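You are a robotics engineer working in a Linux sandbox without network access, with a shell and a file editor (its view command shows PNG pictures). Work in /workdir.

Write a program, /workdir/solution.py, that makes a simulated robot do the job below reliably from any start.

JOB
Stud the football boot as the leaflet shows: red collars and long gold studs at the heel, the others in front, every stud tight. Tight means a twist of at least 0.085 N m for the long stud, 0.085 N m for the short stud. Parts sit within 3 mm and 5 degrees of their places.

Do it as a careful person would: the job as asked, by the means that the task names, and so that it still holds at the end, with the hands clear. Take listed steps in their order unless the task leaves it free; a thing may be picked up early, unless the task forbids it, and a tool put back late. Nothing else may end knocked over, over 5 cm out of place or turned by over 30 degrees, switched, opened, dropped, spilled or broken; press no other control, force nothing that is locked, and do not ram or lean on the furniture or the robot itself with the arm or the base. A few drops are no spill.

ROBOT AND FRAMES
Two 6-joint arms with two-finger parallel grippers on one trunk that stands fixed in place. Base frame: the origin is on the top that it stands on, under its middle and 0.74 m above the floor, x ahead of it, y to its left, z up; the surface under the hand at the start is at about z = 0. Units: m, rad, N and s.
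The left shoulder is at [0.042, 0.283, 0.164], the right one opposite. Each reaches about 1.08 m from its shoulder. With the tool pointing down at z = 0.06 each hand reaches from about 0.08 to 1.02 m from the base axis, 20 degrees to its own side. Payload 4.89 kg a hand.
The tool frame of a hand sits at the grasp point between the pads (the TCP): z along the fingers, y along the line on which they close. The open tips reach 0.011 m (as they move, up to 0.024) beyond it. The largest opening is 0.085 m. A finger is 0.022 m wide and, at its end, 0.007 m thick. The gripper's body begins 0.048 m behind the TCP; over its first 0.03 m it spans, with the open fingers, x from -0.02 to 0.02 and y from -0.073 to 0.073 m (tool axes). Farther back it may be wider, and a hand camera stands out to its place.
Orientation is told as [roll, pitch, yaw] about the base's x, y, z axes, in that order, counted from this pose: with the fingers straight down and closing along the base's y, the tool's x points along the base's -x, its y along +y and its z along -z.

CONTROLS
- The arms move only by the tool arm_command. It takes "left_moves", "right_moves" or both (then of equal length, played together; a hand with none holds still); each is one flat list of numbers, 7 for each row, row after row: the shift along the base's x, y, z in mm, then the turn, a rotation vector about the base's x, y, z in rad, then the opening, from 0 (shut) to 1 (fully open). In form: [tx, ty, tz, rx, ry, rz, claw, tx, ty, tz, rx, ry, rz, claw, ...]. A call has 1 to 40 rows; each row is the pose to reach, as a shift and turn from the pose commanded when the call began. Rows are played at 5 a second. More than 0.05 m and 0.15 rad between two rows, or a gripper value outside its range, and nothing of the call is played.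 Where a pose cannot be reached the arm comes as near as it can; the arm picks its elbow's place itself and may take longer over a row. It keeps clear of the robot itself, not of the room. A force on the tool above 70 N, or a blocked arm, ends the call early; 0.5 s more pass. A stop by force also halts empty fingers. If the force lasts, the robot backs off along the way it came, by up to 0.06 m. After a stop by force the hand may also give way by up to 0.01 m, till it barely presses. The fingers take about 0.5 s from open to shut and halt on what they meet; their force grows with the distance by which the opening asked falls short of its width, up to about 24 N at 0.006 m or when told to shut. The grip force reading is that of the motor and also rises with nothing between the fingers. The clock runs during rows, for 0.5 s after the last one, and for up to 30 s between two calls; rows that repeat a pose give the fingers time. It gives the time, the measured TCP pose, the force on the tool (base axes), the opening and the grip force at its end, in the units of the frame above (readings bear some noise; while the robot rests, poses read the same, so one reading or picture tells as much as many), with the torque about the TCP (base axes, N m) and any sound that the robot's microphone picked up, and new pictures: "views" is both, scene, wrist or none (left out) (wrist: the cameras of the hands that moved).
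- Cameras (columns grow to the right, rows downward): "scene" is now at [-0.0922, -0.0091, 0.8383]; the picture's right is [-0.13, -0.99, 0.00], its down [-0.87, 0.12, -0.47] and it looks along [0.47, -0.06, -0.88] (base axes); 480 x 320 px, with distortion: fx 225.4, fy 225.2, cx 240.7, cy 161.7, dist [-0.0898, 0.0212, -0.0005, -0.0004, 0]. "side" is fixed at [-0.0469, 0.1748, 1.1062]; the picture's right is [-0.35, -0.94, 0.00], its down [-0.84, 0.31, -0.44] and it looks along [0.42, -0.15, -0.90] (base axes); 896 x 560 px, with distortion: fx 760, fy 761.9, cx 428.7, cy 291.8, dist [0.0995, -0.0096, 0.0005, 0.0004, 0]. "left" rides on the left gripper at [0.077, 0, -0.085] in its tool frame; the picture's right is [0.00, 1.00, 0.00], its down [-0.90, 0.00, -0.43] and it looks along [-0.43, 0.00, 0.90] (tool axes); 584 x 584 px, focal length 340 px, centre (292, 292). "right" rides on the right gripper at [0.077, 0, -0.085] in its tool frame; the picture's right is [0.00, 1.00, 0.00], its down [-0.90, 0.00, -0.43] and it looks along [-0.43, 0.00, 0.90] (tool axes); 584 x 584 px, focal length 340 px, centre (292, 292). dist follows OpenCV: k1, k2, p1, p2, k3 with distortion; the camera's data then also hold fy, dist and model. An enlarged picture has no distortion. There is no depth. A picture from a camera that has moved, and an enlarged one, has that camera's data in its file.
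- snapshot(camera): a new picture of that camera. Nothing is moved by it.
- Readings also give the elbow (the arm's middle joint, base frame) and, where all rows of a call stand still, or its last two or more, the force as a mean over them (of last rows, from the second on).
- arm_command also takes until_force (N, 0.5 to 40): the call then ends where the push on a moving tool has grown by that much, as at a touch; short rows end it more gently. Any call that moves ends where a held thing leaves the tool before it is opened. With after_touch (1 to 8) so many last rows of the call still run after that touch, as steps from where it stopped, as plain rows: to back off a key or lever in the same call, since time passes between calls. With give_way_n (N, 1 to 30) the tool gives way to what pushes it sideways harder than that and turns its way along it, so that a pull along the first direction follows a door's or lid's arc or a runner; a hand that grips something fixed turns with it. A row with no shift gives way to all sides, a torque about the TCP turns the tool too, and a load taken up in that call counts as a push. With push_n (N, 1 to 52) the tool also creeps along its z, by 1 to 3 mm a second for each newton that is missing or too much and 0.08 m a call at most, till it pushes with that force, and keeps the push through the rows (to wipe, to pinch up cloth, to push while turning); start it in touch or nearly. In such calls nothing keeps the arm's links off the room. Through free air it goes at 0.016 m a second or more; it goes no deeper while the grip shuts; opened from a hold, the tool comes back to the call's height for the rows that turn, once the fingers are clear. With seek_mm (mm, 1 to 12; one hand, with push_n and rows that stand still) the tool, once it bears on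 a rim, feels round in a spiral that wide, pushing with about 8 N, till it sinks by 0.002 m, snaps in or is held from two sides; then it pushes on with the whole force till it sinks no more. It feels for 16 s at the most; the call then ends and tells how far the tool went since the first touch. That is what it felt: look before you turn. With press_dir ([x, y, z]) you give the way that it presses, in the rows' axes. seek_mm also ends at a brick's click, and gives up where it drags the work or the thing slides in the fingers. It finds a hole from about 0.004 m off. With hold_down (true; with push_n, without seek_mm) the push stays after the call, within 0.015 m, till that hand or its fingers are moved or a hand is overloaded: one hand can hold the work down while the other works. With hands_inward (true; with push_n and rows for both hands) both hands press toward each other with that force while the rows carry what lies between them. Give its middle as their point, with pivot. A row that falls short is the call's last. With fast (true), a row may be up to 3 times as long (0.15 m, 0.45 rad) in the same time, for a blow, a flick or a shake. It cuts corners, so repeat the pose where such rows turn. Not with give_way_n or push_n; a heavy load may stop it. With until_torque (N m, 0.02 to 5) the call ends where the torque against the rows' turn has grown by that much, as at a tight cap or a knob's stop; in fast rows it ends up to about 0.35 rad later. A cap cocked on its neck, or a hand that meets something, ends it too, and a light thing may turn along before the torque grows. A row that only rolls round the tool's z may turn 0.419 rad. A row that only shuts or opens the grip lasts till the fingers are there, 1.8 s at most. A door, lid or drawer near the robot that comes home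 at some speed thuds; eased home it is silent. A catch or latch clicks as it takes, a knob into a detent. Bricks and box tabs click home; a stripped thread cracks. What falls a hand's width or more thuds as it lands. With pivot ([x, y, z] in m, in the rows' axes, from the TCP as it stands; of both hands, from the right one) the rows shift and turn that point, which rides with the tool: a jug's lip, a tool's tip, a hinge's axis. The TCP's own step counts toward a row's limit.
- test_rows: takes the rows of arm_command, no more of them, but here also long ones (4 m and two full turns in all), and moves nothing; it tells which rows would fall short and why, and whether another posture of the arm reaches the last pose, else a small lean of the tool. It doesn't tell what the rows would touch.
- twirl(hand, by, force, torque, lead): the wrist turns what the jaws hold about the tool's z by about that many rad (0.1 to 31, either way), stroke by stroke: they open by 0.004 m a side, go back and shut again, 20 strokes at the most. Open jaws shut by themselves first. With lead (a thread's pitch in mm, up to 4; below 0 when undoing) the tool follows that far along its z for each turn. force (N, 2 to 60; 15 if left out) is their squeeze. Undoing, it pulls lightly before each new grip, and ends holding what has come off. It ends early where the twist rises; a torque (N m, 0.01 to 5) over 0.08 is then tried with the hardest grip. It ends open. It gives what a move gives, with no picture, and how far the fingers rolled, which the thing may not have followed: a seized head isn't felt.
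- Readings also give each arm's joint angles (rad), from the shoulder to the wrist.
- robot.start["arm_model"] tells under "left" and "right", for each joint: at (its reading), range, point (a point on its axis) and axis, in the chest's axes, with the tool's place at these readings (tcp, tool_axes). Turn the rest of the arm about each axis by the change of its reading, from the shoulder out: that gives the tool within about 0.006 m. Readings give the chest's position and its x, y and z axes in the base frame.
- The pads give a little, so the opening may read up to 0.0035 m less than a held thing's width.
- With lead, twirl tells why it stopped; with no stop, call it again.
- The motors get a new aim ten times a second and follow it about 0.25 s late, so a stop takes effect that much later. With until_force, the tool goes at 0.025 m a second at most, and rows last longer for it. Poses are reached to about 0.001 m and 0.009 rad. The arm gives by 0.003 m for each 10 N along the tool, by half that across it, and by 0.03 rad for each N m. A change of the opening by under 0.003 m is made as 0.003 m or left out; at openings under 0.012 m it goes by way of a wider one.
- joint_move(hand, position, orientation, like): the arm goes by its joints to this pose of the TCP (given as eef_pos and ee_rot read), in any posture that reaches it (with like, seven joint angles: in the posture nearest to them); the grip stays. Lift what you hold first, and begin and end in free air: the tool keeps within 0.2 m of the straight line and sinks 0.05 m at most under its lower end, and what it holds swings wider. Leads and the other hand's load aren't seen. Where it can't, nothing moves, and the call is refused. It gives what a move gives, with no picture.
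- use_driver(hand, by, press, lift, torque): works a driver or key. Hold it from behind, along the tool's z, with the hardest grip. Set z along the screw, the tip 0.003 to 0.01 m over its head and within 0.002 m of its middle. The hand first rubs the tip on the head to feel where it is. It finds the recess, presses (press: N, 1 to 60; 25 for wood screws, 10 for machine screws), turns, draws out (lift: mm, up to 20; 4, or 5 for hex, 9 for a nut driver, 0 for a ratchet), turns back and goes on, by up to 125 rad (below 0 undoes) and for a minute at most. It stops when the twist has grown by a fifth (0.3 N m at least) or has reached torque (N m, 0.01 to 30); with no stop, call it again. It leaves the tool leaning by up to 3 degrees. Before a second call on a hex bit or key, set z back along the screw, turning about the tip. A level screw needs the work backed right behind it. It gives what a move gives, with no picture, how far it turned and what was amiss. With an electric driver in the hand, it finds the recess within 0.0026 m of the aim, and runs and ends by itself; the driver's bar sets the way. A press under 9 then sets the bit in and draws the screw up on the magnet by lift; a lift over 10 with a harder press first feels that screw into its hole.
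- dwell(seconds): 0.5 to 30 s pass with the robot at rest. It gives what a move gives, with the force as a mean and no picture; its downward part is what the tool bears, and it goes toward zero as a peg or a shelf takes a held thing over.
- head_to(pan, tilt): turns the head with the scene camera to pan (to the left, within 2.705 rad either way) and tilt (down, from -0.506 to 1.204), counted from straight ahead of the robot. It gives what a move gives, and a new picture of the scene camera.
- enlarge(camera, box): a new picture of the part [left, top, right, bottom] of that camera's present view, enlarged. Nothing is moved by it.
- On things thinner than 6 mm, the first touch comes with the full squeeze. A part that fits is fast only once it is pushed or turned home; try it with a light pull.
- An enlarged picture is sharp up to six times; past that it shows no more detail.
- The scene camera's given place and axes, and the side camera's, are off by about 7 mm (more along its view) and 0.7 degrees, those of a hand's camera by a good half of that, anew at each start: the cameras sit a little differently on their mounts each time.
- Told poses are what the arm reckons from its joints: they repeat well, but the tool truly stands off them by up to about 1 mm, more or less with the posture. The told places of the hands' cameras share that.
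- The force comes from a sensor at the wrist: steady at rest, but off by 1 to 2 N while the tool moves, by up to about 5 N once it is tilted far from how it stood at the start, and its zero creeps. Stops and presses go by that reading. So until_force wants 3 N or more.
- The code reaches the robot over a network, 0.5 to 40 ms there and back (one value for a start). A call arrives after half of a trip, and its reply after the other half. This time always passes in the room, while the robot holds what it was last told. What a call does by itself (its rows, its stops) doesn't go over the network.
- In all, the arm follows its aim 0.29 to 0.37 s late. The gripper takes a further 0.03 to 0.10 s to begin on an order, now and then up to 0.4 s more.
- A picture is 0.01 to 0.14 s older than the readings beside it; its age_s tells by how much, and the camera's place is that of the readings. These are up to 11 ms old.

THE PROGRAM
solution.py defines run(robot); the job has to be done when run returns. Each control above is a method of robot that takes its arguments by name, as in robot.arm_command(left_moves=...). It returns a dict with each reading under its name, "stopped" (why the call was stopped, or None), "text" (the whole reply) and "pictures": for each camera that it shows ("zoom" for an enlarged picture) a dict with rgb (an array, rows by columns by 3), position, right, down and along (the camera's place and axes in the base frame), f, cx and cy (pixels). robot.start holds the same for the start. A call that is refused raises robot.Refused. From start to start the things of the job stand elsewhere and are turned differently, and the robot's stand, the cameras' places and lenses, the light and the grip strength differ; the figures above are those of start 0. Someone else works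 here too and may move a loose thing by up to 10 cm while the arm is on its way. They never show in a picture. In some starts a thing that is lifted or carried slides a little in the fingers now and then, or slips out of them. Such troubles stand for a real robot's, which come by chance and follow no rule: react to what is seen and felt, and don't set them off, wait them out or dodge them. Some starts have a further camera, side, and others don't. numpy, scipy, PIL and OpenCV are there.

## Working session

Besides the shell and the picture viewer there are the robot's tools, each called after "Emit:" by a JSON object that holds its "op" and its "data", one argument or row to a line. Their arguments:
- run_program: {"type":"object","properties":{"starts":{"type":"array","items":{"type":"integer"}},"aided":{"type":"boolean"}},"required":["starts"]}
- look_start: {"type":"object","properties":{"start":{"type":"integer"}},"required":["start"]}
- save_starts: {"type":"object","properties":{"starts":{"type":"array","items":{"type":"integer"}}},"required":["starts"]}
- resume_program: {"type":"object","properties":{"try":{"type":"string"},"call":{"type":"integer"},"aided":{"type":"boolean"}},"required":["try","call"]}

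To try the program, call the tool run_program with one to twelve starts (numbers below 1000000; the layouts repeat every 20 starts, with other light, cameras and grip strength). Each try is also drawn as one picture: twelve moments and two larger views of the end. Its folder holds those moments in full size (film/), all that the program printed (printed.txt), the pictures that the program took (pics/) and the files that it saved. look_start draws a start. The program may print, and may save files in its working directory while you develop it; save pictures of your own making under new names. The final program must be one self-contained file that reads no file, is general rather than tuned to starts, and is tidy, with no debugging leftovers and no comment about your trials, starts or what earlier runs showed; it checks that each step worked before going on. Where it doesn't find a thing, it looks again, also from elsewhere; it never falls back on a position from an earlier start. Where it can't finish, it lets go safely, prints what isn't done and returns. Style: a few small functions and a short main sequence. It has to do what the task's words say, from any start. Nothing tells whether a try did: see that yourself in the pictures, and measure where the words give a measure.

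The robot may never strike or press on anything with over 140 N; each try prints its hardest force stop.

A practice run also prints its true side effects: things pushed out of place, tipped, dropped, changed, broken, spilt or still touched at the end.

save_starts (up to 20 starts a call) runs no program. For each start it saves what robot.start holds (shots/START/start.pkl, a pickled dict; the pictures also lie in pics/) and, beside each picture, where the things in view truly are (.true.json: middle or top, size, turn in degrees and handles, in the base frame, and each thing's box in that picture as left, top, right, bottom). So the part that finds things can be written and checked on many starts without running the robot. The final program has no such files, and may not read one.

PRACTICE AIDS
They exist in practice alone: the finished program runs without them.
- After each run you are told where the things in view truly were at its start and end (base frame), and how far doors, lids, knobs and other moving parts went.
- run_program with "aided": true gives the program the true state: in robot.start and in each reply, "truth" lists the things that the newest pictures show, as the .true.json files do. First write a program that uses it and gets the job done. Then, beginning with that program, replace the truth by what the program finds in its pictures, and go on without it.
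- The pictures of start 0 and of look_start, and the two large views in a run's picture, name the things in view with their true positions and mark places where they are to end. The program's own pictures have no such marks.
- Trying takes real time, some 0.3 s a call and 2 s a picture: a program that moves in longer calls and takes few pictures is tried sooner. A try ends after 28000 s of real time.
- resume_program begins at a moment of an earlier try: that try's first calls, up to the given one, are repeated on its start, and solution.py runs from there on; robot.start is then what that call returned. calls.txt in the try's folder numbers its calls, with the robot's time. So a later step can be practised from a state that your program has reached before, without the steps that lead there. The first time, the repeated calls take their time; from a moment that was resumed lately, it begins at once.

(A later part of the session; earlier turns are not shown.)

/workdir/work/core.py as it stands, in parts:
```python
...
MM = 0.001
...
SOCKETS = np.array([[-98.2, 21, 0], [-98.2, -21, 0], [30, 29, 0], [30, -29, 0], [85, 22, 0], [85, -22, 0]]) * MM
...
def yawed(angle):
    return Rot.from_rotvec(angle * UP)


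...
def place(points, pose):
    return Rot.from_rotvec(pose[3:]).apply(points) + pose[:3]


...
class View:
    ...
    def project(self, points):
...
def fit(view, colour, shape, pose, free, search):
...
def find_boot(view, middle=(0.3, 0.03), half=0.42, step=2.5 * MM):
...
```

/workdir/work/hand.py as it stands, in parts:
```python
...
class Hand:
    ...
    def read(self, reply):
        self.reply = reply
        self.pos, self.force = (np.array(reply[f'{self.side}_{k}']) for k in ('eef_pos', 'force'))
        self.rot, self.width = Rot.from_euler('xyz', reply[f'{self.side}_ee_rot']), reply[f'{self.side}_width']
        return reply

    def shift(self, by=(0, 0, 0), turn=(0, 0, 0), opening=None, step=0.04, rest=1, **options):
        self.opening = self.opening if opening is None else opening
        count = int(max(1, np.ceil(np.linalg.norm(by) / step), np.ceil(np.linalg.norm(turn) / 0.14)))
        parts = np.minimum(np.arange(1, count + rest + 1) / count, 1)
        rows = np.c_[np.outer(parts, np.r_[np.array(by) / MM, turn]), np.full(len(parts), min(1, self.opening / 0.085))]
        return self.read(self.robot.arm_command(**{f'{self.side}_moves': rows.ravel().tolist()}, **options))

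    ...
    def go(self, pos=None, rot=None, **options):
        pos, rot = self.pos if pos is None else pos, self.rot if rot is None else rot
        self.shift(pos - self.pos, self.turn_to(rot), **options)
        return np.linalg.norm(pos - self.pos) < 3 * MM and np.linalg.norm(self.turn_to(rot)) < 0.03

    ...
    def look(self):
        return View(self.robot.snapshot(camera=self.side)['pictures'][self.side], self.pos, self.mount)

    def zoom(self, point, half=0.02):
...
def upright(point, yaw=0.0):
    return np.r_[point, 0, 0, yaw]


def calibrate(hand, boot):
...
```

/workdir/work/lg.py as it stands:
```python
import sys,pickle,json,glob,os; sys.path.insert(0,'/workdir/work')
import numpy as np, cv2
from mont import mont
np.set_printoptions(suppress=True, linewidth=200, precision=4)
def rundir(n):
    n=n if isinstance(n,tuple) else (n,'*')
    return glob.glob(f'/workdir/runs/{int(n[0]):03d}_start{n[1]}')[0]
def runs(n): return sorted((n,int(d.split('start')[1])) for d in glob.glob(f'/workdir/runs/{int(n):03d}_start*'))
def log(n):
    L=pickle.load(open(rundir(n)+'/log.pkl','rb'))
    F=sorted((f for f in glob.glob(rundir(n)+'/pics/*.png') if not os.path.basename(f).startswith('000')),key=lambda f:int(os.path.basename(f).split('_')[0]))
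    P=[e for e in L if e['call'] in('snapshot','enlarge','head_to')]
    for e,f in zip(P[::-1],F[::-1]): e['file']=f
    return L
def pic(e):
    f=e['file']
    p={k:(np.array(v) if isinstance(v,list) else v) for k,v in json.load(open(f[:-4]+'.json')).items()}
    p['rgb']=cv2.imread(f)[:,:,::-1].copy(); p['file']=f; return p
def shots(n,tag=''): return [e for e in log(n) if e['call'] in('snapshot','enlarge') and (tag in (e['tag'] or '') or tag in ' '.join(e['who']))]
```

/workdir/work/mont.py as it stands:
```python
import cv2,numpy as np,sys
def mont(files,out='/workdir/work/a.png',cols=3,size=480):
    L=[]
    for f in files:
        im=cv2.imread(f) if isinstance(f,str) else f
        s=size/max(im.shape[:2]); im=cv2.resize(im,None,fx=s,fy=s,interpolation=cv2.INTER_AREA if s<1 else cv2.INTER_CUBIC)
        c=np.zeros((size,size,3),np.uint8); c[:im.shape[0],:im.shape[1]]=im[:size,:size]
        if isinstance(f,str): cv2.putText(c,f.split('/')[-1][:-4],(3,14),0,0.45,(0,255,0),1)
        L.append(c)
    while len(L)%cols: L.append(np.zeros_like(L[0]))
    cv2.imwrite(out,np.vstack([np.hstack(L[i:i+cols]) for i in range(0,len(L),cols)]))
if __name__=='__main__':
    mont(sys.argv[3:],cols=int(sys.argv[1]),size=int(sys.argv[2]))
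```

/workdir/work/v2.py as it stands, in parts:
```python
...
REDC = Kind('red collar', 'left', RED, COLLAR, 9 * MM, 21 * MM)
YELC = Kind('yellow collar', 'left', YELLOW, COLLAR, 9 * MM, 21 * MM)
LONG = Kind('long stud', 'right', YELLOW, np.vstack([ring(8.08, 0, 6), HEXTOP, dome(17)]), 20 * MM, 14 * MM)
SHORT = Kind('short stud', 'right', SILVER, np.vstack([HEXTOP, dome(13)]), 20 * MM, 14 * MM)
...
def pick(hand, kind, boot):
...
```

View /workdir/work/a.png

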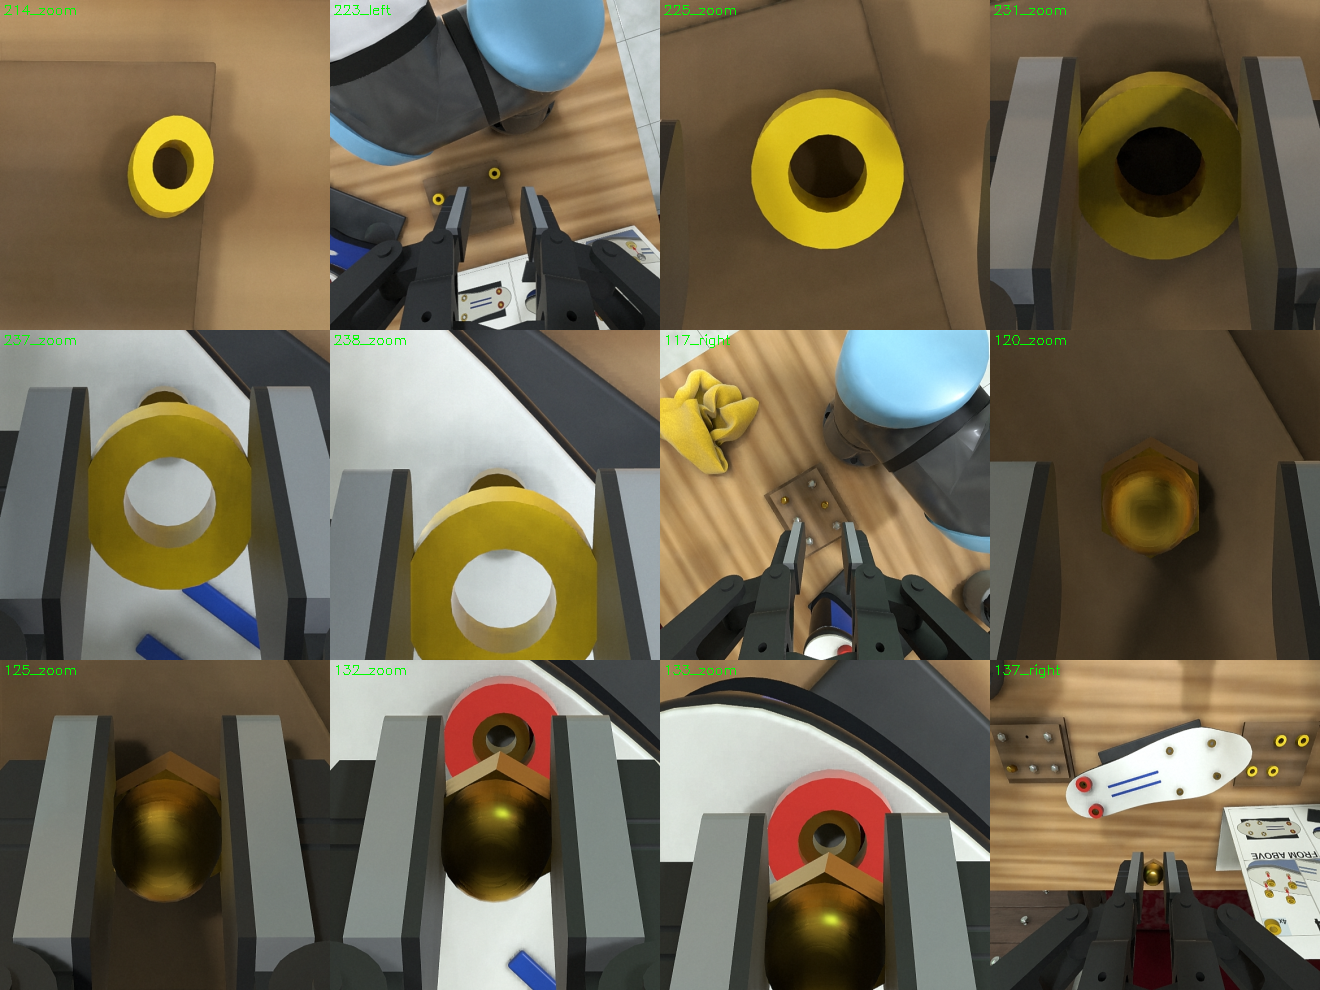

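```bash
cd /workdir; python3 - <<'E'
import sys; sys.path.insert(0,'/workdir/work')
from lg import *
F=[]
for r,lo,hi in (((15,16),117,147),((15,6),308,340),((15,11),268,295),((15,3),275,300)):
    S=[e for e in shots(r) if lo<e['n']<hi and e['tag'].split()[0] in('gripped','held','done')]
    F+=([e['file'] for e in S]+[np.zeros((9,9,3),np.uint8)]*3)[:3]
F=[F[i] for i in (0,3,6,9,1,4,7,10,2,5,8,11)]
mont(F,cols=4,size=330)
E
grep -A14 'long stud 1' runs/015_start16/out.txt | cut -c1-150;  grep -A14 'short stud 4' runs/015_start6/out.txt | cut -c1-150; grep -h 'stud [0-9]' -A14 runs/015_start{0,9,10}/out.txt | grep -E 'down|roll' | cut -c1-60 | paste - - | head -20
```

```text
long stud 1 t 151.3 call 117
   cands [(0.4, [0.308, -0.261]), (0.18, [0.342, -0.435]), (0.17, [0.265, -0.456]), (0.15, [0.446, -0.513])]
   far [ 0.3081 -0.2606  0.02    0.      0.      0.0072] 0.93
   grip 0 0.01 0.01 0.0 0.086
   near [ 0.3078 -0.2611  0.02    0.      0.      0.0029] 0.97
   touch [0.912  0.0326 0.7   ]
   gripped 0.0139 [ -0.9627   0.     -25.5982]
   inhand [[-0.8, 0.2, 5.0, 0]] 0.0139
   inhand [[-0.3, -0.3, 3.2, 0]] 0.0139
   target 1.05 [0.9264 0.0894 0.    ] 0.96 0.0139
   down [-0.1718  0.2162 13.8069] 0.0139
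   roll [-0.0573  0.3106 13.5093] [-1.1 -1.3  4.8]
   pull [-0.0573  0.3106 13.5093]
   done [('red stud collar', [-0.2, -0.2, 5.0], 0), ('long stud', [-0.2, -0.2, 18.0], 0)]
yellow collar 2 t 121.0 call 147
short stud 4 t 358.9 call 308
   cands [(0.32, [0.244, -0.2]), (0.28, [0.308, -0.24]), (0.22, [0.164, -0.233]), (0.2, [0.349, -0.114])]
   far [ 0.245  -0.2003  0.02    0.      0.      0.1004] 1.0
   grip 0 0.1 0.1 0.0 0.026
   near [ 0.2461 -0.2002  0.02    0.      0.      0.1   ] 1.0
   touch [0.4473 0.1888 0.6   ]
   gripped 0.0139 [ -0.1056   0.     -25.1001]
   inhand [[-0.0, 0.1, 3.0, 0]] 0.0139
   inhand [[-0.5, -0.1, 0.5, 0]] 0.0139
   target 1.05 [-0.8894 -0.1703  0.    ] 0.97 0.0139
   down [ 0.2637  0.5165 14.6001] 0.0139
   roll [ 0.4191 -0.153  14.1   ] [-1.8 -2.9  7.3]
   pull [ 0.419  -0.1529 14.1   ]
   done [('yellow stud collar', [-0.3, 0.4, 5.0], 0), ('short stud', [-0.3, -0.6, 16.0], 0)]
short stud 5 t 390.2 call 336
   down [-0.3997  0.2711 13.4009] 0.0141	   roll [-0.4059  0.3511 13.1004] [ 0.3 -0.7  5.6]
   down [ 0.0341 -0.2938 13.1014] 0.0141	   roll [-0.1036  0.0465 12.7055] [-0.7 -0.1  3.4]
   down [ 0.4509  0.4324 13.1998] 0.0141	   roll [ 0.5347 -0.0281 12.9004] [ 0.4 -0.8  5.1]
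   down [ 0.0788  0.1158 12.7972] 0.0141	   roll [ 0.2982 -0.4376 12.3988] [-1.5 -4.   3.3]
   down [ 0.5287  0.3146 13.2996] 0.0141	   roll [ 0.6603 -0.0329 12.9996] [-2.4 -3.2  5.7]
   down [-0.289   0.1736 13.1009] 0.0141	   roll [-0.247  -0.0205 12.8011] [-0.7 -0.8  5.8]
   down [-0.5085 -0.1791 14.9995] 0.014	   roll [-0.8108  0.7614 14.6   ] [-2.1  3.2  5.3]
   down [-0.6641  0.2435 13.0998] 0.014	   roll [-0.4886  0.675  12.7998] [-2.4  0.3  4.6]
   down [ 0.2207  0.1175 13.2995] 0.014	   roll [ 0.3031 -0.0487 12.8988] [ 0.  -0.8  3.1]
   down [ 0.3218  0.0275 13.4999] 0.014	   roll [ 0.3291  0.1122 13.2007] [-0.5 -0.9  5.5]
   down [-0.2817  0.1954 13.2006] 0.014	   roll [-0.3284  0.326  12.9006] [-0.6 -1.6  5.5]
   down [-0.1294 -0.0596 13.4029] 0.014	   roll [ 0.0672  1.1326 13.0973] [-3.4  3.6  4.9]
   down [-0.5396  0.0573 13.299 ] 0.014	   roll [-0.5441  0.396  12.9981] [-4.3  2.   4.9]
   down [-0.5168  0.074  13.4996] 0.014	   roll [-0.5308 -0.4839 13.1993] [ 0.2 -0.7  3.5]
   down [-0.0568  0.0455 13.0003] 0.014	   roll [ 0.045   0.0325 12.701 ] [-1.4  2.2  5. ]
   down [ 0.4489  0.7218 13.398 ] 0.014	   roll [ 0.4376 -0.1212 12.998 ] [-1.5 -0.4  3.2]
   down [-0.0702  0.4229 13.0013] 0.014	   roll [-0.13    0.4911 12.801 ] [-0.2 -0.5  2.7]
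   down [ 0.4791  0.6972 12.7007] 0.014	   roll [ 0.3473  0.0541 12.7019] [ 0.1 -2.1  3.5]
```

View /workdir/work/a.png

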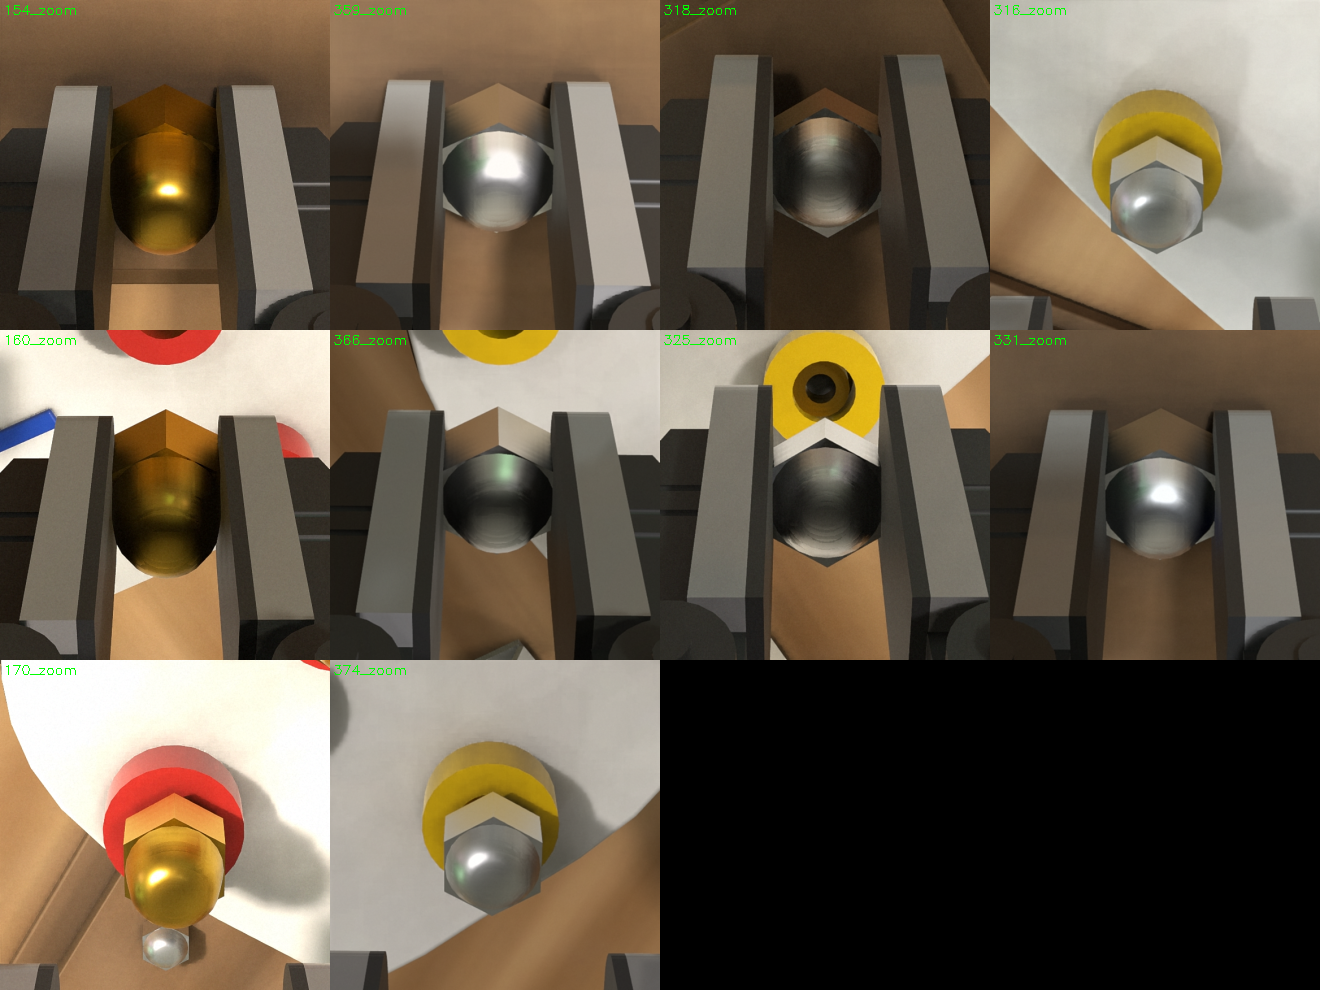

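```bash
cd /workdir; cat > work/t.py <<'E'
def run(robot):
    hs={s:Hand(robot,s) for s in('left','right')}
    L,h=hs['left'],hs['right']
    h.go(np.array([0.30,0.0,0.30]),yawed(0))
    import collections
    for parkat in ((0.33,0.552,0.35),(0.45,0.62,0.45),(0.25,0.80,0.40)):
        L.go(np.array(parkat),yawed(0)); print('left',L.pos,L.reply['left_joint angles'])
        h.read(L.reply)
        for x,y in ((0.228,0.22),(0.20,0.25),(0.16,0.12),(0.12,0.0),(0.10,-0.1)):
            line=''
            for yaw in np.arange(-2.5,2.6,0.5):
                a=np.array([0.3,0,0.3])-h.pos; b=np.array([x,y,0.2])-h.pos
                t=robot.test_rows(right_moves=np.r_[a/MM,0,0,yaw,0.3,b/MM,0,0,yaw,0.3].tolist())['text']
                line+= ' .' if 'every row' in t else ' O' if 'other arm' in t else ' B' if 'body' in t else ' J' if 'joint' in t else ' ?'
                if line[-1]!='.' : last=t
            print(x,y,line)
    print(last)
    robot.snapshot(camera='side')
E
cat work/core.py work/hand.py work/t.py > solution.py; python3 work/mont.py 3 440 shots/{2,4,7,10,13,19}/pics/*side.png
```

```text
(no output)
```

Emit:
{"op": "run_program", "data": {
  "starts": [4]
}}

```text
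start 4: the program ran to its end; ended at 9 s after 172 calls; force stops 0; side effects: none; picture: runs/016_start4/film.png
truly, at the start (base frame, m): football boot middle [0.275, 0.132, 0.086], turned -74.0 degrees; red stud collar middle [0.312, 0.441, 0.014], turned -4.0 degrees; red stud collar middle [0.255, 0.335, 0.014], turned -90.0 degrees; yellow stud collar middle [0.255, 0.425, 0.014], turned -90.0 degrees; yellow stud collar middle [0.255, 0.38, 0.014], turned -90.0 degrees; yellow stud collar middle [0.301, 0.373, 0.014], turned -25.0 degrees; yellow stud collar middle [0.315, 0.335, 0.014], turned -90.0 degrees; long stud middle [0.257, -0.112, 0.025], turned -97.0 degrees; long stud middle [0.311, -0.164, 0.025], turned -97.0 degrees; short stud middle [0.263, -0.068, 0.023], turned -97.0 degrees; short stud middle [0.322, -0.075, 0.023], turned -97.0 degrees; short stud middle [0.317, -0.12, 0.023], turned -97.0 degrees; short stud middle [0.251, -0.157, 0.023], turned -97.0 degrees; stud board middle [0.287, -0.116, 0.01], turned -97.0 degrees
truly, at the end (base frame, m): football boot middle [0.275, 0.132, 0.086], turned -74.0 degrees; red stud collar middle [0.312, 0.441, 0.014], turned -4.0 degrees; red stud collar middle [0.255, 0.335, 0.014], turned -90.0 degrees; yellow stud collar middle [0.255, 0.425, 0.014], turned -90.0 degrees; yellow stud collar middle [0.255, 0.38, 0.014], turned -90.0 degrees; yellow stud collar middle [0.301, 0.373, 0.014], turned -25.0 degrees; yellow stud collar middle [0.315, 0.335, 0.014], turned -90.0 degrees; long stud middle [0.257, -0.112, 0.025], turned -97.0 degrees; long stud middle [0.311, -0.164, 0.025], turned -97.0 degrees; short stud middle [0.263, -0.068, 0.023], turned -97.0 degrees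; short stud middle [0.322, -0.075, 0.023], turned -97.0 degrees; short stud middle [0.317, -0.12, 0.023], turned -97.0 degrees; short stud middle [0.251, -0.157, 0.023], turned -97.0 degrees; stud board middle [0.287, -0.116, 0.01], turned -97.0 degrees
left [0.3297 0.5517 0.3499] [-0.916, -0.539, 0.0, 1.948, 1.408, 1.571, -0.916]
0.228 0.22  J J . O O O O O O . .
0.2 0.25  J J O O O O O O O O O
0.16 0.12  J J O O O O O O O O O
0.12 0.0  J J . . . . . . . . .
0.1 -0.1  J . . . . . . . . . .
left [0.4504 0.6202 0.4496] [-0.784, -0.14, 0.0, 1.435, 1.293, 1.571, -0.784]
0.228 0.22  J J . O O O O O O . .
0.2 0.25  J J O O O O O O O O O
0.16 0.12  J J . . . . . . . . .
0.12 0.0  J J . . . . . . . . .
0.1 -0.1  J . . . . . . . . . .
left [0.2497 0.8003 0.4002] [-1.429, -0.197, 0.0, 1.611, 1.412, 1.569, -1.429]
0.228 0.22  J J . . . . . . . . .
0.2 0.25  J J O O O O O O O O O
0.16 0.12  J J . . . . . . . . .
0.12 0.0  J J . . . . . . . . .
0.1 -0.1  J . . . . . . . . . .
right hand would fall short: row 1, 2 (row 1: joint 6 at its end (1 is at the shoulder); short by 0.002 m and 0.192 rad; another posture of the arm reaches the last pose)
```

View /workdir/work/a.png

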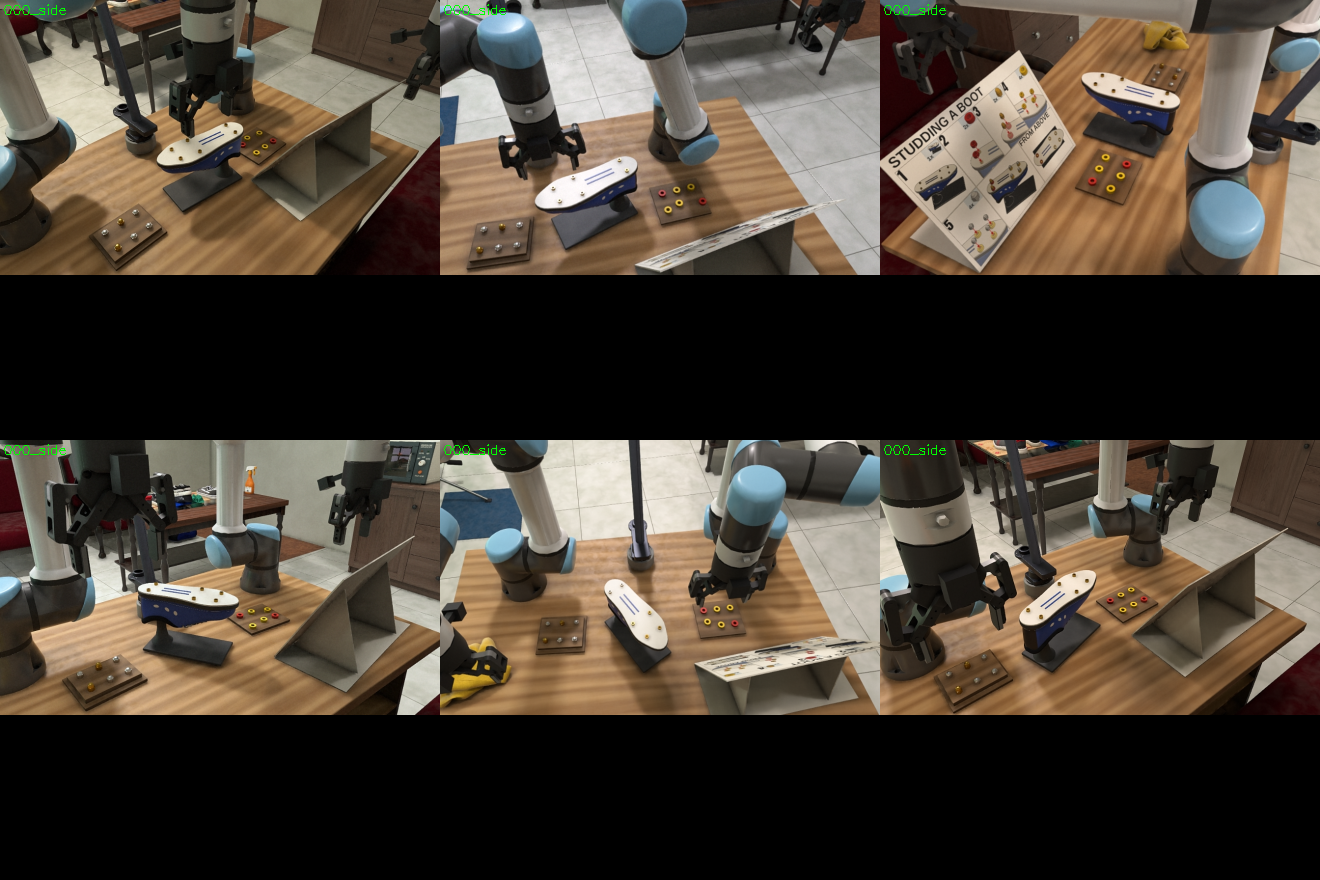

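```bash
cd /workdir; cat > work/t.py <<'E'

def park(hand, boot):
    hand.go(np.r_[hand.pos[:2], max(0.3, hand.pos[2])])
    hand.go(np.array([0.33, 0.35 * hand.out, 0.33]), yawed(0))
    hand.go(np.array([0.25, 0.9 * hand.out, 0.40]), yawed(0))

HIGH = 0.25
def run(robot):
    hands = {s: Hand(robot, s) for s in ('left', 'right')}
    _, boot = find_boot(View(robot.start['pictures']['scene']))
    rng = np.random.default_rng(int(boot[0] * 1e5 + boot[5] * 100))
    for h in hands.values(): park(h, boot)
    for s in ('right', 'left'):
        hands[s].tag = 'calib'
        boot = calibrate(hands[s], boot); park(hands[s], boot)
    for kinds in ((REDC, REDC, YELC, YELC, YELC), (LONG, LONG, SHORT, SHORT, SHORT)):
        hand = hands[kinds[0].side]
        for kind in kinds:
            try: held, yaw, lean = pick(hand, kind, boot)
            except Trouble as why:
                print('TROUBLE', why); hand.go(np.r_[hand.pos[:2], 0.3]); continue
            mode = rng.choice(['rise', 'over', 'hover'], p=[0.45, 0.3, 0.25])
            socket = place(SOCKETS, boot)[rng.integers(6)]
            if mode == 'rise':
                hand.go(np.r_[hand.pos[:2], rng.uniform(0.05, 0.24)]); hand.shift(opening=kind.width + 0.006)
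            elif mode == 'over':
                d = np.r_[socket[:2], HIGH] - hand.pos; n = int(np.linalg.norm(d) / 0.04) + 1; cut = rng.integers(1, n + 1)
                rows = [np.r_[d * (i + 1) / n / MM, 0, 0, 0, 0 if i < cut else (kind.width + 0.006) / 0.085] for i in range(n)]
                rows.append(np.r_[d / MM, 0, 0, 0, (kind.width + 0.006) / 0.085])
                hand.read(robot.arm_command(**{hand.side + '_moves': np.ravel(rows).tolist()})); hand.opening = 0.03
            else:
                hand.go(np.r_[socket[:2], HIGH]); hand.go(np.r_[socket[:2], rng.uniform(0.215, 0.25)]); hand.shift(opening=kind.width + 0.006)
            print('DROP', kind.name, mode, hand.pos)
            hand.go(np.r_[hand.pos[:2], 0.3])
        park(hand, boot)
    for hand in hands.values():
        seen = {}
        for x, y in ((0.33, 0.3), (0.30, 0.12), (0.46, 0.12), (0.46, 0.3), (0.46, -0.08), (0.30, -0.08)):
            hand.go(np.array([x, boot[1] + y * hand.out, 0.32]), yawed(0), opening=0.085)
            hand.tag = 'search'; hand.look()
            for t in hand.truth:
                if 'tilt' in t and ('collar' in t['name']) == (hand.side == 'left') and 'stud' in t['name'] and 'board' not in t['name']:
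                    key = tuple(t['centre']); seen[key] = seen.get(key, 0) + 1
                    if seen[key] <= 2: hand.tag = 'part ' + t['name']; hand.zoom(np.array(t['centre']), 0.025)
        park(hand, boot)
E
cat work/core.py work/hand.py work/v2.py work/t.py work/dev.py > solution.py; python3 -c "import solution"
```

```text
(no output)
```

Emit:
{"op": "run_program", "data": {
  "starts": [21,27,28,32,33,37],
  "aided": true
}}

```text
start 21: the program ran to its end; ended at 325 s after 281 calls; force stops 0; side effects: none; picture: runs/017_start21/film.png
truly, at the start (base frame, m): football boot middle [0.352, 0.093, 0.086], turned -82.0 degrees; red stud collar middle [0.348, 0.377, 0.014], turned -171.0 degrees; red stud collar middle [0.324, 0.275, 0.014], turned -49.0 degrees; yellow stud collar middle [0.305, 0.375, 0.014], turned -90.0 degrees; yellow stud collar middle [0.305, 0.33, 0.014], turned -90.0 degrees; yellow stud collar middle [0.365, 0.33, 0.014], turned -90.0 degrees; yellow stud collar middle [0.365, 0.285, 0.014], turned -90.0 degrees; long stud middle [0.309, -0.192, 0.025], turned -88.0 degrees; long stud middle [0.371, -0.235, 0.025], turned -88.0 degrees; short stud middle [0.308, -0.147, 0.023], turned -88.0 degrees; short stud middle [0.368, -0.145, 0.023], turned -88.0 degrees; short stud middle [0.369, -0.19, 0.023], turned -88.0 degrees; short stud middle [0.311, -0.237, 0.023], turned -88.0 degrees; boot leaflet middle [0.57, 0.38, 0.133], turned -91.0 degrees; stud board middle [0.339, -0.191, 0.01], turned -88.0 degrees; collar board middle [0.335, 0.33, 0.005], turned -90.0 degrees
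truly, at the end (base frame, m): football boot middle [0.352, 0.093, 0.086], turned -82.0 degrees; red stud collar middle [0.348, 0.376, 0.014], turned 175.0 degrees; red stud collar middle [0.354, 0.153, 0.17], turned -51.0 degrees; yellow stud collar middle [0.34, 0.022, 0.17], turned -92.0 degrees; yellow stud collar middle [0.305, 0.33, 0.014], turned -90.0 degrees; yellow stud collar middle [0.364, 0.329, 0.014], turned -90.0 degrees; yellow stud collar middle [0.365, 0.285, 0.014], turned -90.0 degrees; long stud middle [0.343, 0.004, 0.178], turned -88.0 degrees; long stud middle [0.371, -0.234, 0.025], turned -89.0 degrees; short stud middle [0.385, 0.067, 0.181], turned -88.0 degrees; short stud middle [0.368, -0.145, 0.023], turned -88.0 degrees; short stud middle [0.369, -0.19, 0.023], turned -88.0 degrees; short stud middle [0.311, -0.237, 0.023], turned -88.0 degrees
real time 532

start 27: the program ran to its end; ended at 326 s after 276 calls; force stops 0; side effects: none; picture: runs/017_start27/film.png
truly, at the start (base frame, m): football boot middle [0.357, 0.09, 0.086], turned -1.0 degrees; red stud collar middle [0.364, 0.301, 0.014], turned -89.0 degrees; red stud collar middle [0.305, 0.21, 0.014], turned -89.0 degrees; yellow stud collar middle [0.312, 0.304, 0.014], turned 56.0 degrees; yellow stud collar middle [0.305, 0.255, 0.014], turned -89.0 degrees; yellow stud collar middle [0.365, 0.256, 0.014], turned -89.0 degrees; yellow stud collar middle [0.365, 0.211, 0.014], turned -89.0 degrees; long stud middle [0.296, -0.219, 0.025], turned -90.0 degrees; long stud middle [0.356, -0.264, 0.025], turned -90.0 degrees; short stud middle [0.297, -0.174, 0.023], turned -90.0 degrees; short stud middle [0.357, -0.174, 0.023],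 turned -90.0 degrees; short stud middle [0.356, -0.219, 0.023], turned -90.0 degrees; short stud middle [0.296, -0.264, 0.023], turned -90.0 degrees; boot leaflet middle [0.568, 0.398, 0.133], turned -92.0 degrees; collar board middle [0.335, 0.255, 0.005], turned -89.0 degrees
truly, at the end (base frame, m): football boot middle [0.357, 0.09, 0.086], turned -1.0 degrees; red stud collar middle [0.386, 0.268, 0.014], turned -4.0 degrees; red stud collar middle [0.305, 0.209, 0.014], turned -88.0 degrees; yellow stud collar middle [0.348, 0.184, 0.014], turned 69.0 degrees; yellow stud collar middle [0.256, 0.111, 0.174], turned -86.0 degrees; yellow stud collar middle [0.364, 0.256, 0.014], turned -88.0 degrees; yellow stud collar middle [0.363, 0.211, 0.014], turned -88.0 degrees; long stud middle [0.296, -0.219, 0.025], turned -90.0 degrees; long stud middle [0.564, 0.234, 0.01], turned -9.0 degrees; short stud middle [0.297, -0.174, 0.023], turned -90.0 degrees; short stud middle [0.366, -0.159, 0.027], turned -59.0 degrees; short stud middle [0.35, -0.123, 0.007], turned 33.0 degrees; short stud middle [0.063, 0.089, 0.007], turned -104.0 degrees
real time 521

start 28: the program ran to its end; ended at 301 s after 254 calls; force stops 0; side effects: none; picture: runs/017_start28/film.png
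truly, at the start (base frame, m): football boot middle [0.308, 0.009, 0.086], turned 167.0 degrees; red stud collar middle [0.349, 0.283, 0.014], turned -108.0 degrees; red stud collar middle [0.315, 0.185, 0.014], turned 159.0 degrees; yellow stud collar middle [0.303, 0.267, 0.014], turned -91.0 degrees; yellow stud collar middle [0.302, 0.222, 0.014], turned -91.0 degrees; yellow stud collar middle [0.362, 0.221, 0.014], turned -91.0 degrees; yellow stud collar middle [0.361, 0.176, 0.014], turned -91.0 degrees; long stud middle [0.305, -0.268, 0.025], turned -90.0 degrees; long stud middle [0.364, -0.314, 0.025], turned -90.0 degrees; short stud middle [0.305, -0.223, 0.023], turned -90.0 degrees; short stud middle [0.365, -0.224, 0.023], turned -90.0 degrees; short stud middle [0.365, -0.269, 0.023], turned -90.0 degrees; short stud middle [0.304, -0.313, 0.023], turned -90.0 degrees; boot leaflet middle [0.571, 0.339, 0.133], turned -90.0 degrees; collar board middle [0.332, 0.221, 0.005], turned -91.0 degrees; stud board middle [0.335, -0.269, 0.01], turned -90.0 degrees
truly, at the end (base frame, m): football boot middle [0.308, 0.009, 0.086], turned 167.0 degrees; red stud collar middle [0.349, 0.283, 0.014], turned -108.0 degrees; red stud collar middle [0.341, 0.2, 0.014], turned 155.0 degrees; yellow stud collar middle [0.285, 0.044, 0.17], turned -91.0 degrees; yellow stud collar middle [0.291, 0.13, 0.005], turned -95.0 degrees; yellow stud collar middle [0.362, 0.221, 0.014], turned -91.0 degrees; yellow stud collar middle [0.361, 0.176, 0.014], turned -91.0 degrees; long stud middle [0.316, -0.273, 0.027], turned -85.0 degrees; long stud middle [0.445, -0.216, 0.007], turned 163.0 degrees; short stud middle [0.305, -0.223, 0.023], turned -90.0 degrees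; short stud middle [0.365, -0.224, 0.023], turned -90.0 degrees; short stud middle [0.431, -0.217, 0.007], turned -31.0 degrees; short stud middle [0.292, -0.069, 0.011], turned -87.0 degrees
real time 485
TROUBLE gone
TROUBLE touched early
TROUBLE touched early

start 32: the program ran to its end; ended at 344 s after 281 calls; force stops 0; side effects: none; picture: runs/017_start32/film.png
truly, at the start (base frame, m): football boot middle [0.305, 0.008, 0.086], turned -77.0 degrees; red stud collar middle [0.322, 0.298, 0.014], turned -100.0 degrees; red stud collar middle [0.248, 0.219, 0.014], turned -100.0 degrees; yellow stud collar middle [0.263, 0.308, 0.014], turned -100.0 degrees; yellow stud collar middle [0.255, 0.263, 0.014], turned -100.0 degrees; yellow stud collar middle [0.315, 0.253, 0.014], turned -100.0 degrees; yellow stud collar middle [0.307, 0.209, 0.014], turned -100.0 degrees; long stud middle [0.25, -0.233, 0.025], turned -90.0 degrees; long stud middle [0.31, -0.278, 0.025], turned -90.0 degrees; short stud middle [0.25, -0.188, 0.023], turned -90.0 degrees; short stud middle [0.31, -0.188, 0.023], turned -90.0 degrees; short stud middle [0.31, -0.233, 0.023], turned -90.0 degrees; short stud middle [0.25, -0.278, 0.023], turned -90.0 degrees; boot leaflet middle [0.495, 0.382, 0.133], turned -91.0 degrees; collar board middle [0.285, 0.258, 0.005], turned -100.0 degrees; stud board middle [0.28, -0.233, 0.01], turned -90.0 degrees
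truly, at the end (base frame, m): football boot middle [0.305, 0.008, 0.086], turned -77.0 degrees; red stud collar middle [0.322, 0.298, 0.014], turned -100.0 degrees; red stud collar middle [0.341, -0.015, 0.17], turned -77.0 degrees; yellow stud collar middle [0.263, 0.308, 0.014], turned -100.0 degrees; yellow stud collar middle [0.255, 0.263, 0.014], turned -100.0 degrees; yellow stud collar middle [0.262, 0.107, 0.173], turned -107.0 degrees; yellow stud collar middle [0.303, -0.08, 0.17], turned -103.0 degrees; long stud middle [0.25, -0.233, 0.025], turned -82.0 degrees; long stud middle [0.303, 0.108, 0.183], turned -90.0 degrees; short stud middle [0.249, -0.189, 0.027], turned 159.0 degrees; short stud middle [0.31, -0.188, 0.023], turned -88.0 degrees; short stud middle [0.31, -0.233, 0.023], turned -91.0 degrees; short stud middle [0.344, -0.087, 0.176], turned -86.0 degrees
real time 584

start 33: the program ran to its end; ended at 329 s after 277 calls; force stops 0; side effects: none; picture: runs/017_start33/film.png
truly, at the start (base frame, m): football boot middle [0.319, -0.047, 0.086], turned 30.0 degrees; red stud collar middle [0.315, 0.275, 0.014], turned -90.0 degrees; red stud collar middle [0.255, 0.185, 0.014], turned -90.0 degrees; yellow stud collar middle [0.255, 0.275, 0.014], turned -90.0 degrees; yellow stud collar middle [0.255, 0.23, 0.014], turned -90.0 degrees; yellow stud collar middle [0.315, 0.23, 0.014], turned -90.0 degrees; yellow stud collar middle [0.299, 0.188, 0.014], turned 52.0 degrees; long stud middle [0.25, -0.282, 0.025], turned -94.0 degrees; long stud middle [0.306, -0.332, 0.025], turned -94.0 degrees; short stud middle [0.253, -0.238, 0.023], turned -94.0 degrees; short stud middle [0.313, -0.242, 0.023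], turned -94.0 degrees; short stud middle [0.31, -0.287, 0.023], turned -94.0 degrees; short stud middle [0.246, -0.327, 0.023], turned -94.0 degrees; boot leaflet middle [0.504, 0.337, 0.133], turned -84.0 degrees; stud board middle [0.28, -0.285, 0.01], turned -94.0 degrees; yellow duster middle [0.371, -0.528, 0.022], its own corners [[0.342, -0.574, 0.001], [0.256, -0.515, 0.001], [0.408, -0.556, 0.052], [0.43, -0.611, 0.001]], 20% lying open
truly, at the end (base frame, m): football boot middle [0.319, -0.047, 0.086], turned 30.0 degrees; red stud collar middle [0.315, 0.275, 0.014], turned -90.0 degrees; red stud collar middle [0.254, 0.181, 0.014], turned -91.0 degrees; yellow stud collar middle [0.255, 0.275, 0.014], turned -90.0 degrees; yellow stud collar middle [0.38, 0.069, 0.01], turned 62.0 degrees; yellow stud collar middle [0.315, 0.23, 0.014], turned -90.0 degrees; yellow stud collar middle [0.354, 0.074, 0.005], turned 49.0 degrees; long stud middle [0.294, 0.133, 0.007], turned -40.0 degrees; long stud middle [0.306, -0.332, 0.025], turned -94.0 degrees; short stud middle [0.253, -0.238, 0.023], turned -94.0 degrees; short stud middle [0.272, -0.153, 0.007], turned -158.0 degrees; short stud middle [0.309, -0.287, 0.023], turned -89.0 degrees; short stud middle [0.246, -0.327, 0.023], turned -94.0 degrees
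real time 550

start 37: the program ran to its end; ended at 327 s after 273 calls; force stops 0; side effects: none; picture: runs/017_start37/film.png
truly, at the start (base frame, m): football boot middle [0.254, -0.02, 0.086], turned 178.0 degrees; red stud collar middle [0.315, 0.326, 0.014], turned -89.0 degrees; red stud collar middle [0.258, 0.235, 0.014], turned -89.0 degrees; yellow stud collar middle [0.255, 0.325, 0.014], turned -89.0 degrees; yellow stud collar middle [0.257, 0.28, 0.014], turned -89.0 degrees; yellow stud collar middle [0.317, 0.281, 0.014], turned -89.0 degrees; yellow stud collar middle [0.318, 0.236, 0.014], turned -89.0 degrees; long stud middle [0.255, -0.218, 0.025], turned -87.0 degrees; long stud middle [0.317, -0.26, 0.025], turned -87.0 degrees; short stud middle [0.253, -0.174, 0.023], turned -87.0 degrees; short stud middle [0.313, -0.17, 0.023], turned -87.0 degrees; short stud middle [0.315, -0.215, 0.023], turned -87.0 degrees; short stud middle [0.257, -0.263, 0.023], turned -87.0 degrees; boot leaflet middle [0.509, 0.336, 0.133], turned -78.0 degrees; stud board middle [0.285, -0.217, 0.01], turned -87.0 degrees
truly, at the end (base frame, m): football boot middle [0.254, -0.02, 0.086], turned 178.0 degrees; red stud collar middle [0.223, -0.042, 0.174], turned -85.0 degrees; red stud collar middle [0.169, -0.039, 0.17], turned -87.0 degrees; yellow stud collar middle [0.225, -0.012, 0.17], turned -87.0 degrees; yellow stud collar middle [0.257, 0.28, 0.014], turned -89.0 degrees; yellow stud collar middle [0.356, 0.014, 0.016], turned -101.0 degrees; yellow stud collar middle [0.318, 0.236, 0.014], turned -89.0 degrees; long stud middle [0.176, -0.019, 0.018], turned -162.0 degrees; long stud middle [0.185, 0.009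, 0.172], turned -101.0 degrees; short stud middle [0.253, -0.173, 0.023], turned -86.0 degrees; short stud middle [0.296, -0.205, 0.027], turned -89.0 degrees; short stud middle [0.315, -0.215, 0.023], turned -87.0 degrees; short stud middle [0.316, -0.101, 0.011], turned -86.0 degrees
real time 544
```

```bash
cd /workdir; python3 - <<'E'
import sys; sys.path.insert(0,'/workdir/work')
from lg import *
F=[]
for r in runs(17):
    seen=set()
    for e in shots(r,'part '):
        if e['call']!='enlarge': continue
        p=pic(e)
        from core import View
        v=View(p,e['pos'],e['mount'])
        T=[t for t in e['reply']['truth'] if t['name']==e['tag'][5:]]
        if not T: continue
        t=min(T,key=lambda t:np.linalg.norm(v.project(np.array(t['centre']))-np.array(p['rgb'].shape[:2])/2))
        k=tuple(t['centre'])
        if k in seen or (t['tilt']<3 and abs(k[2]-(0.014 if 'collar' in t['name'] else 0.024))<0.0016): continue
        seen.add(k); im=cv2.resize(p['rgb'][:,:,::-1],(200,200),interpolation=cv2.INTER_AREA)
        cv2.putText(im,f"{r[1]} z{k[2]} t{t['tilt']}",(2,14),0,0.5,(0,255,0),1); F.append(im)
print(len(F)); mont(F,cols=7,size=200)
E
grep -h 'heard' runs/017*/out.txt | wc -l; grep -h -c DROP runs/017*/out.txt
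```

```text
33
30
10
10
7
10
10
10
```

View /workdir/work/a.png

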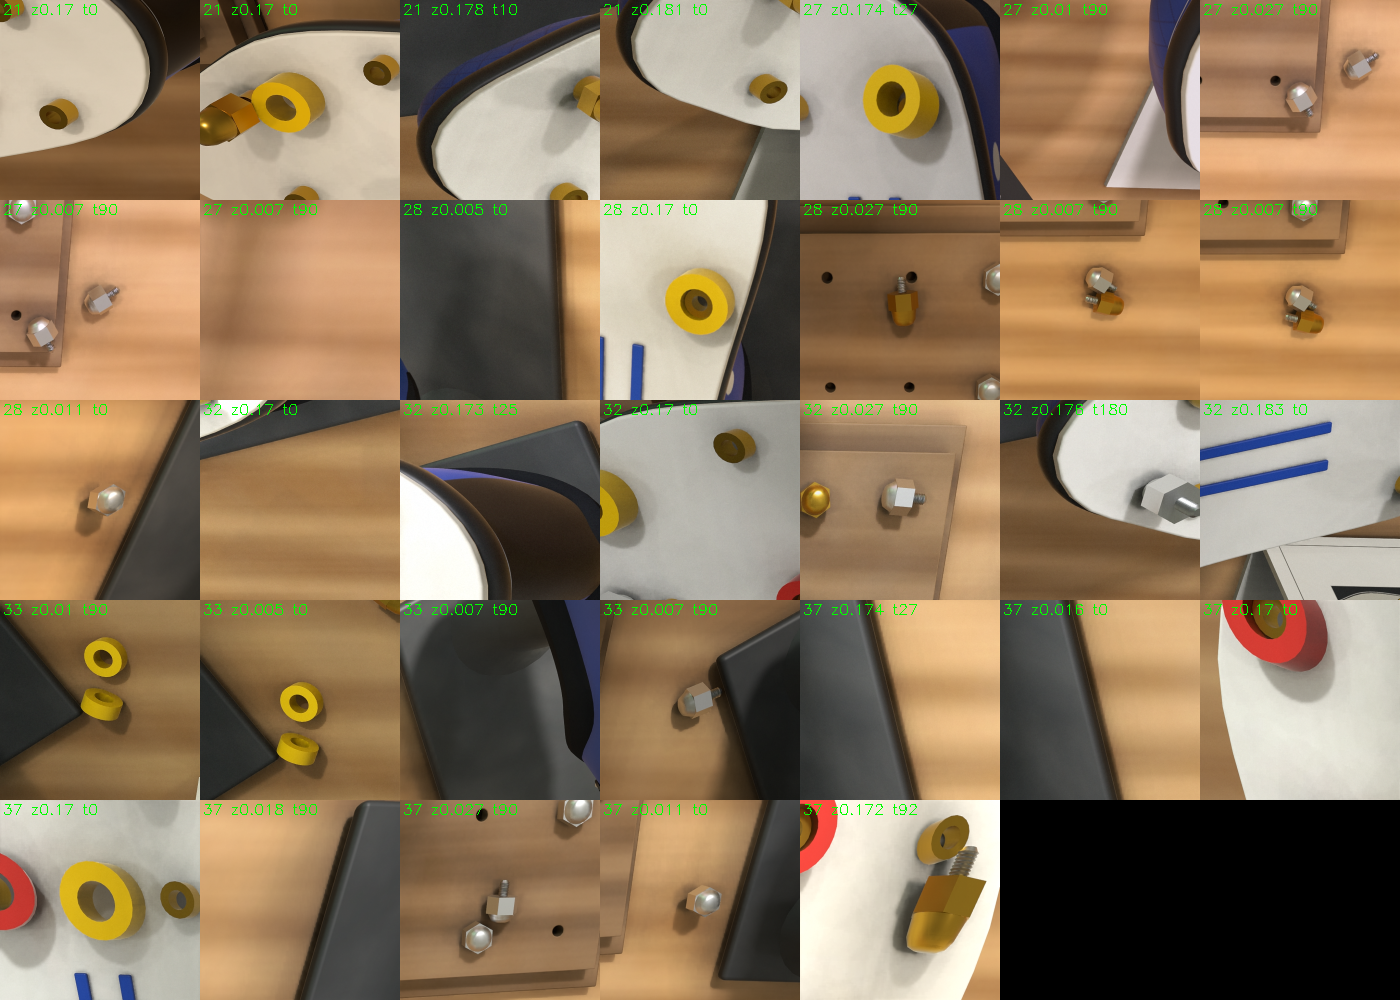

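```bash
cd /workdir; python3 - <<'E'
import sys; sys.path.insert(0,'/workdir/work')
from lg import *
exec(open('work/core.py').read()); exec(open('work/v2.py').read())
K={k.name:k for k in (REDC,YELC,LONG,SHORT)}
import collections
R=collections.defaultdict(list)
for r in runs(15)[:8]:
    for e in shots(r):
        w,_,name=(e['tag'] or '').partition(' ')
        if e['call']!='enlarge' or w not in('far','near','done'): continue
        k=K[name]; v=View(pic(e),e['pos'],e['mount'])
        T=[t for t in e['reply']['truth'] if t['name'].split()[0]==name.split()[0]]
        if not T: continue
        t=min(T,key=lambda t:np.linalg.norm(v.project(np.array(t['centre']))-np.array(v.rgb.shape[:2])/2))
        p=np.r_[t['centre'][:2],k.rest if w!='done' else (0.165 if k.width>0.02 else 0.178)]
        if np.linalg.norm(v.project(p)-np.array(v.rgb.shape[:2])/2)>150: continue
        # start from a wrong height along the line of sight
        q=p+(p-v.eye)*(-0.009/(p-v.eye)[2])
        yaw=np.radians(t['yaw'])+np.pi/6*0
        if k.width>0.02: pose,s=fit(v,k.colour,k.shape,upright(q),(0,1,2),0.004)
        else: pose,s=max((fit(v,k.colour,k.shape,upright(q,a),(0,1,2,5),0.004) for a in (0,.35,.7)),key=lambda f:f[1])
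        R[w,name].append(((pose[2]-p[2])*1000,s))
for k,v in sorted(R.items()):
    v=np.array(v); print(k,len(v),'dz',np.percentile(v[:,0],[0,10,50,90,100]).round(1),'support',np.percentile(v[:,1],[0,10,50]).round(2))
E
```

```text
Traceback (most recent call last):
  File "<stdin>", line 20, in <module>
NameError: name 'upright' is not defined. Did you mean: 'copyright'?
```

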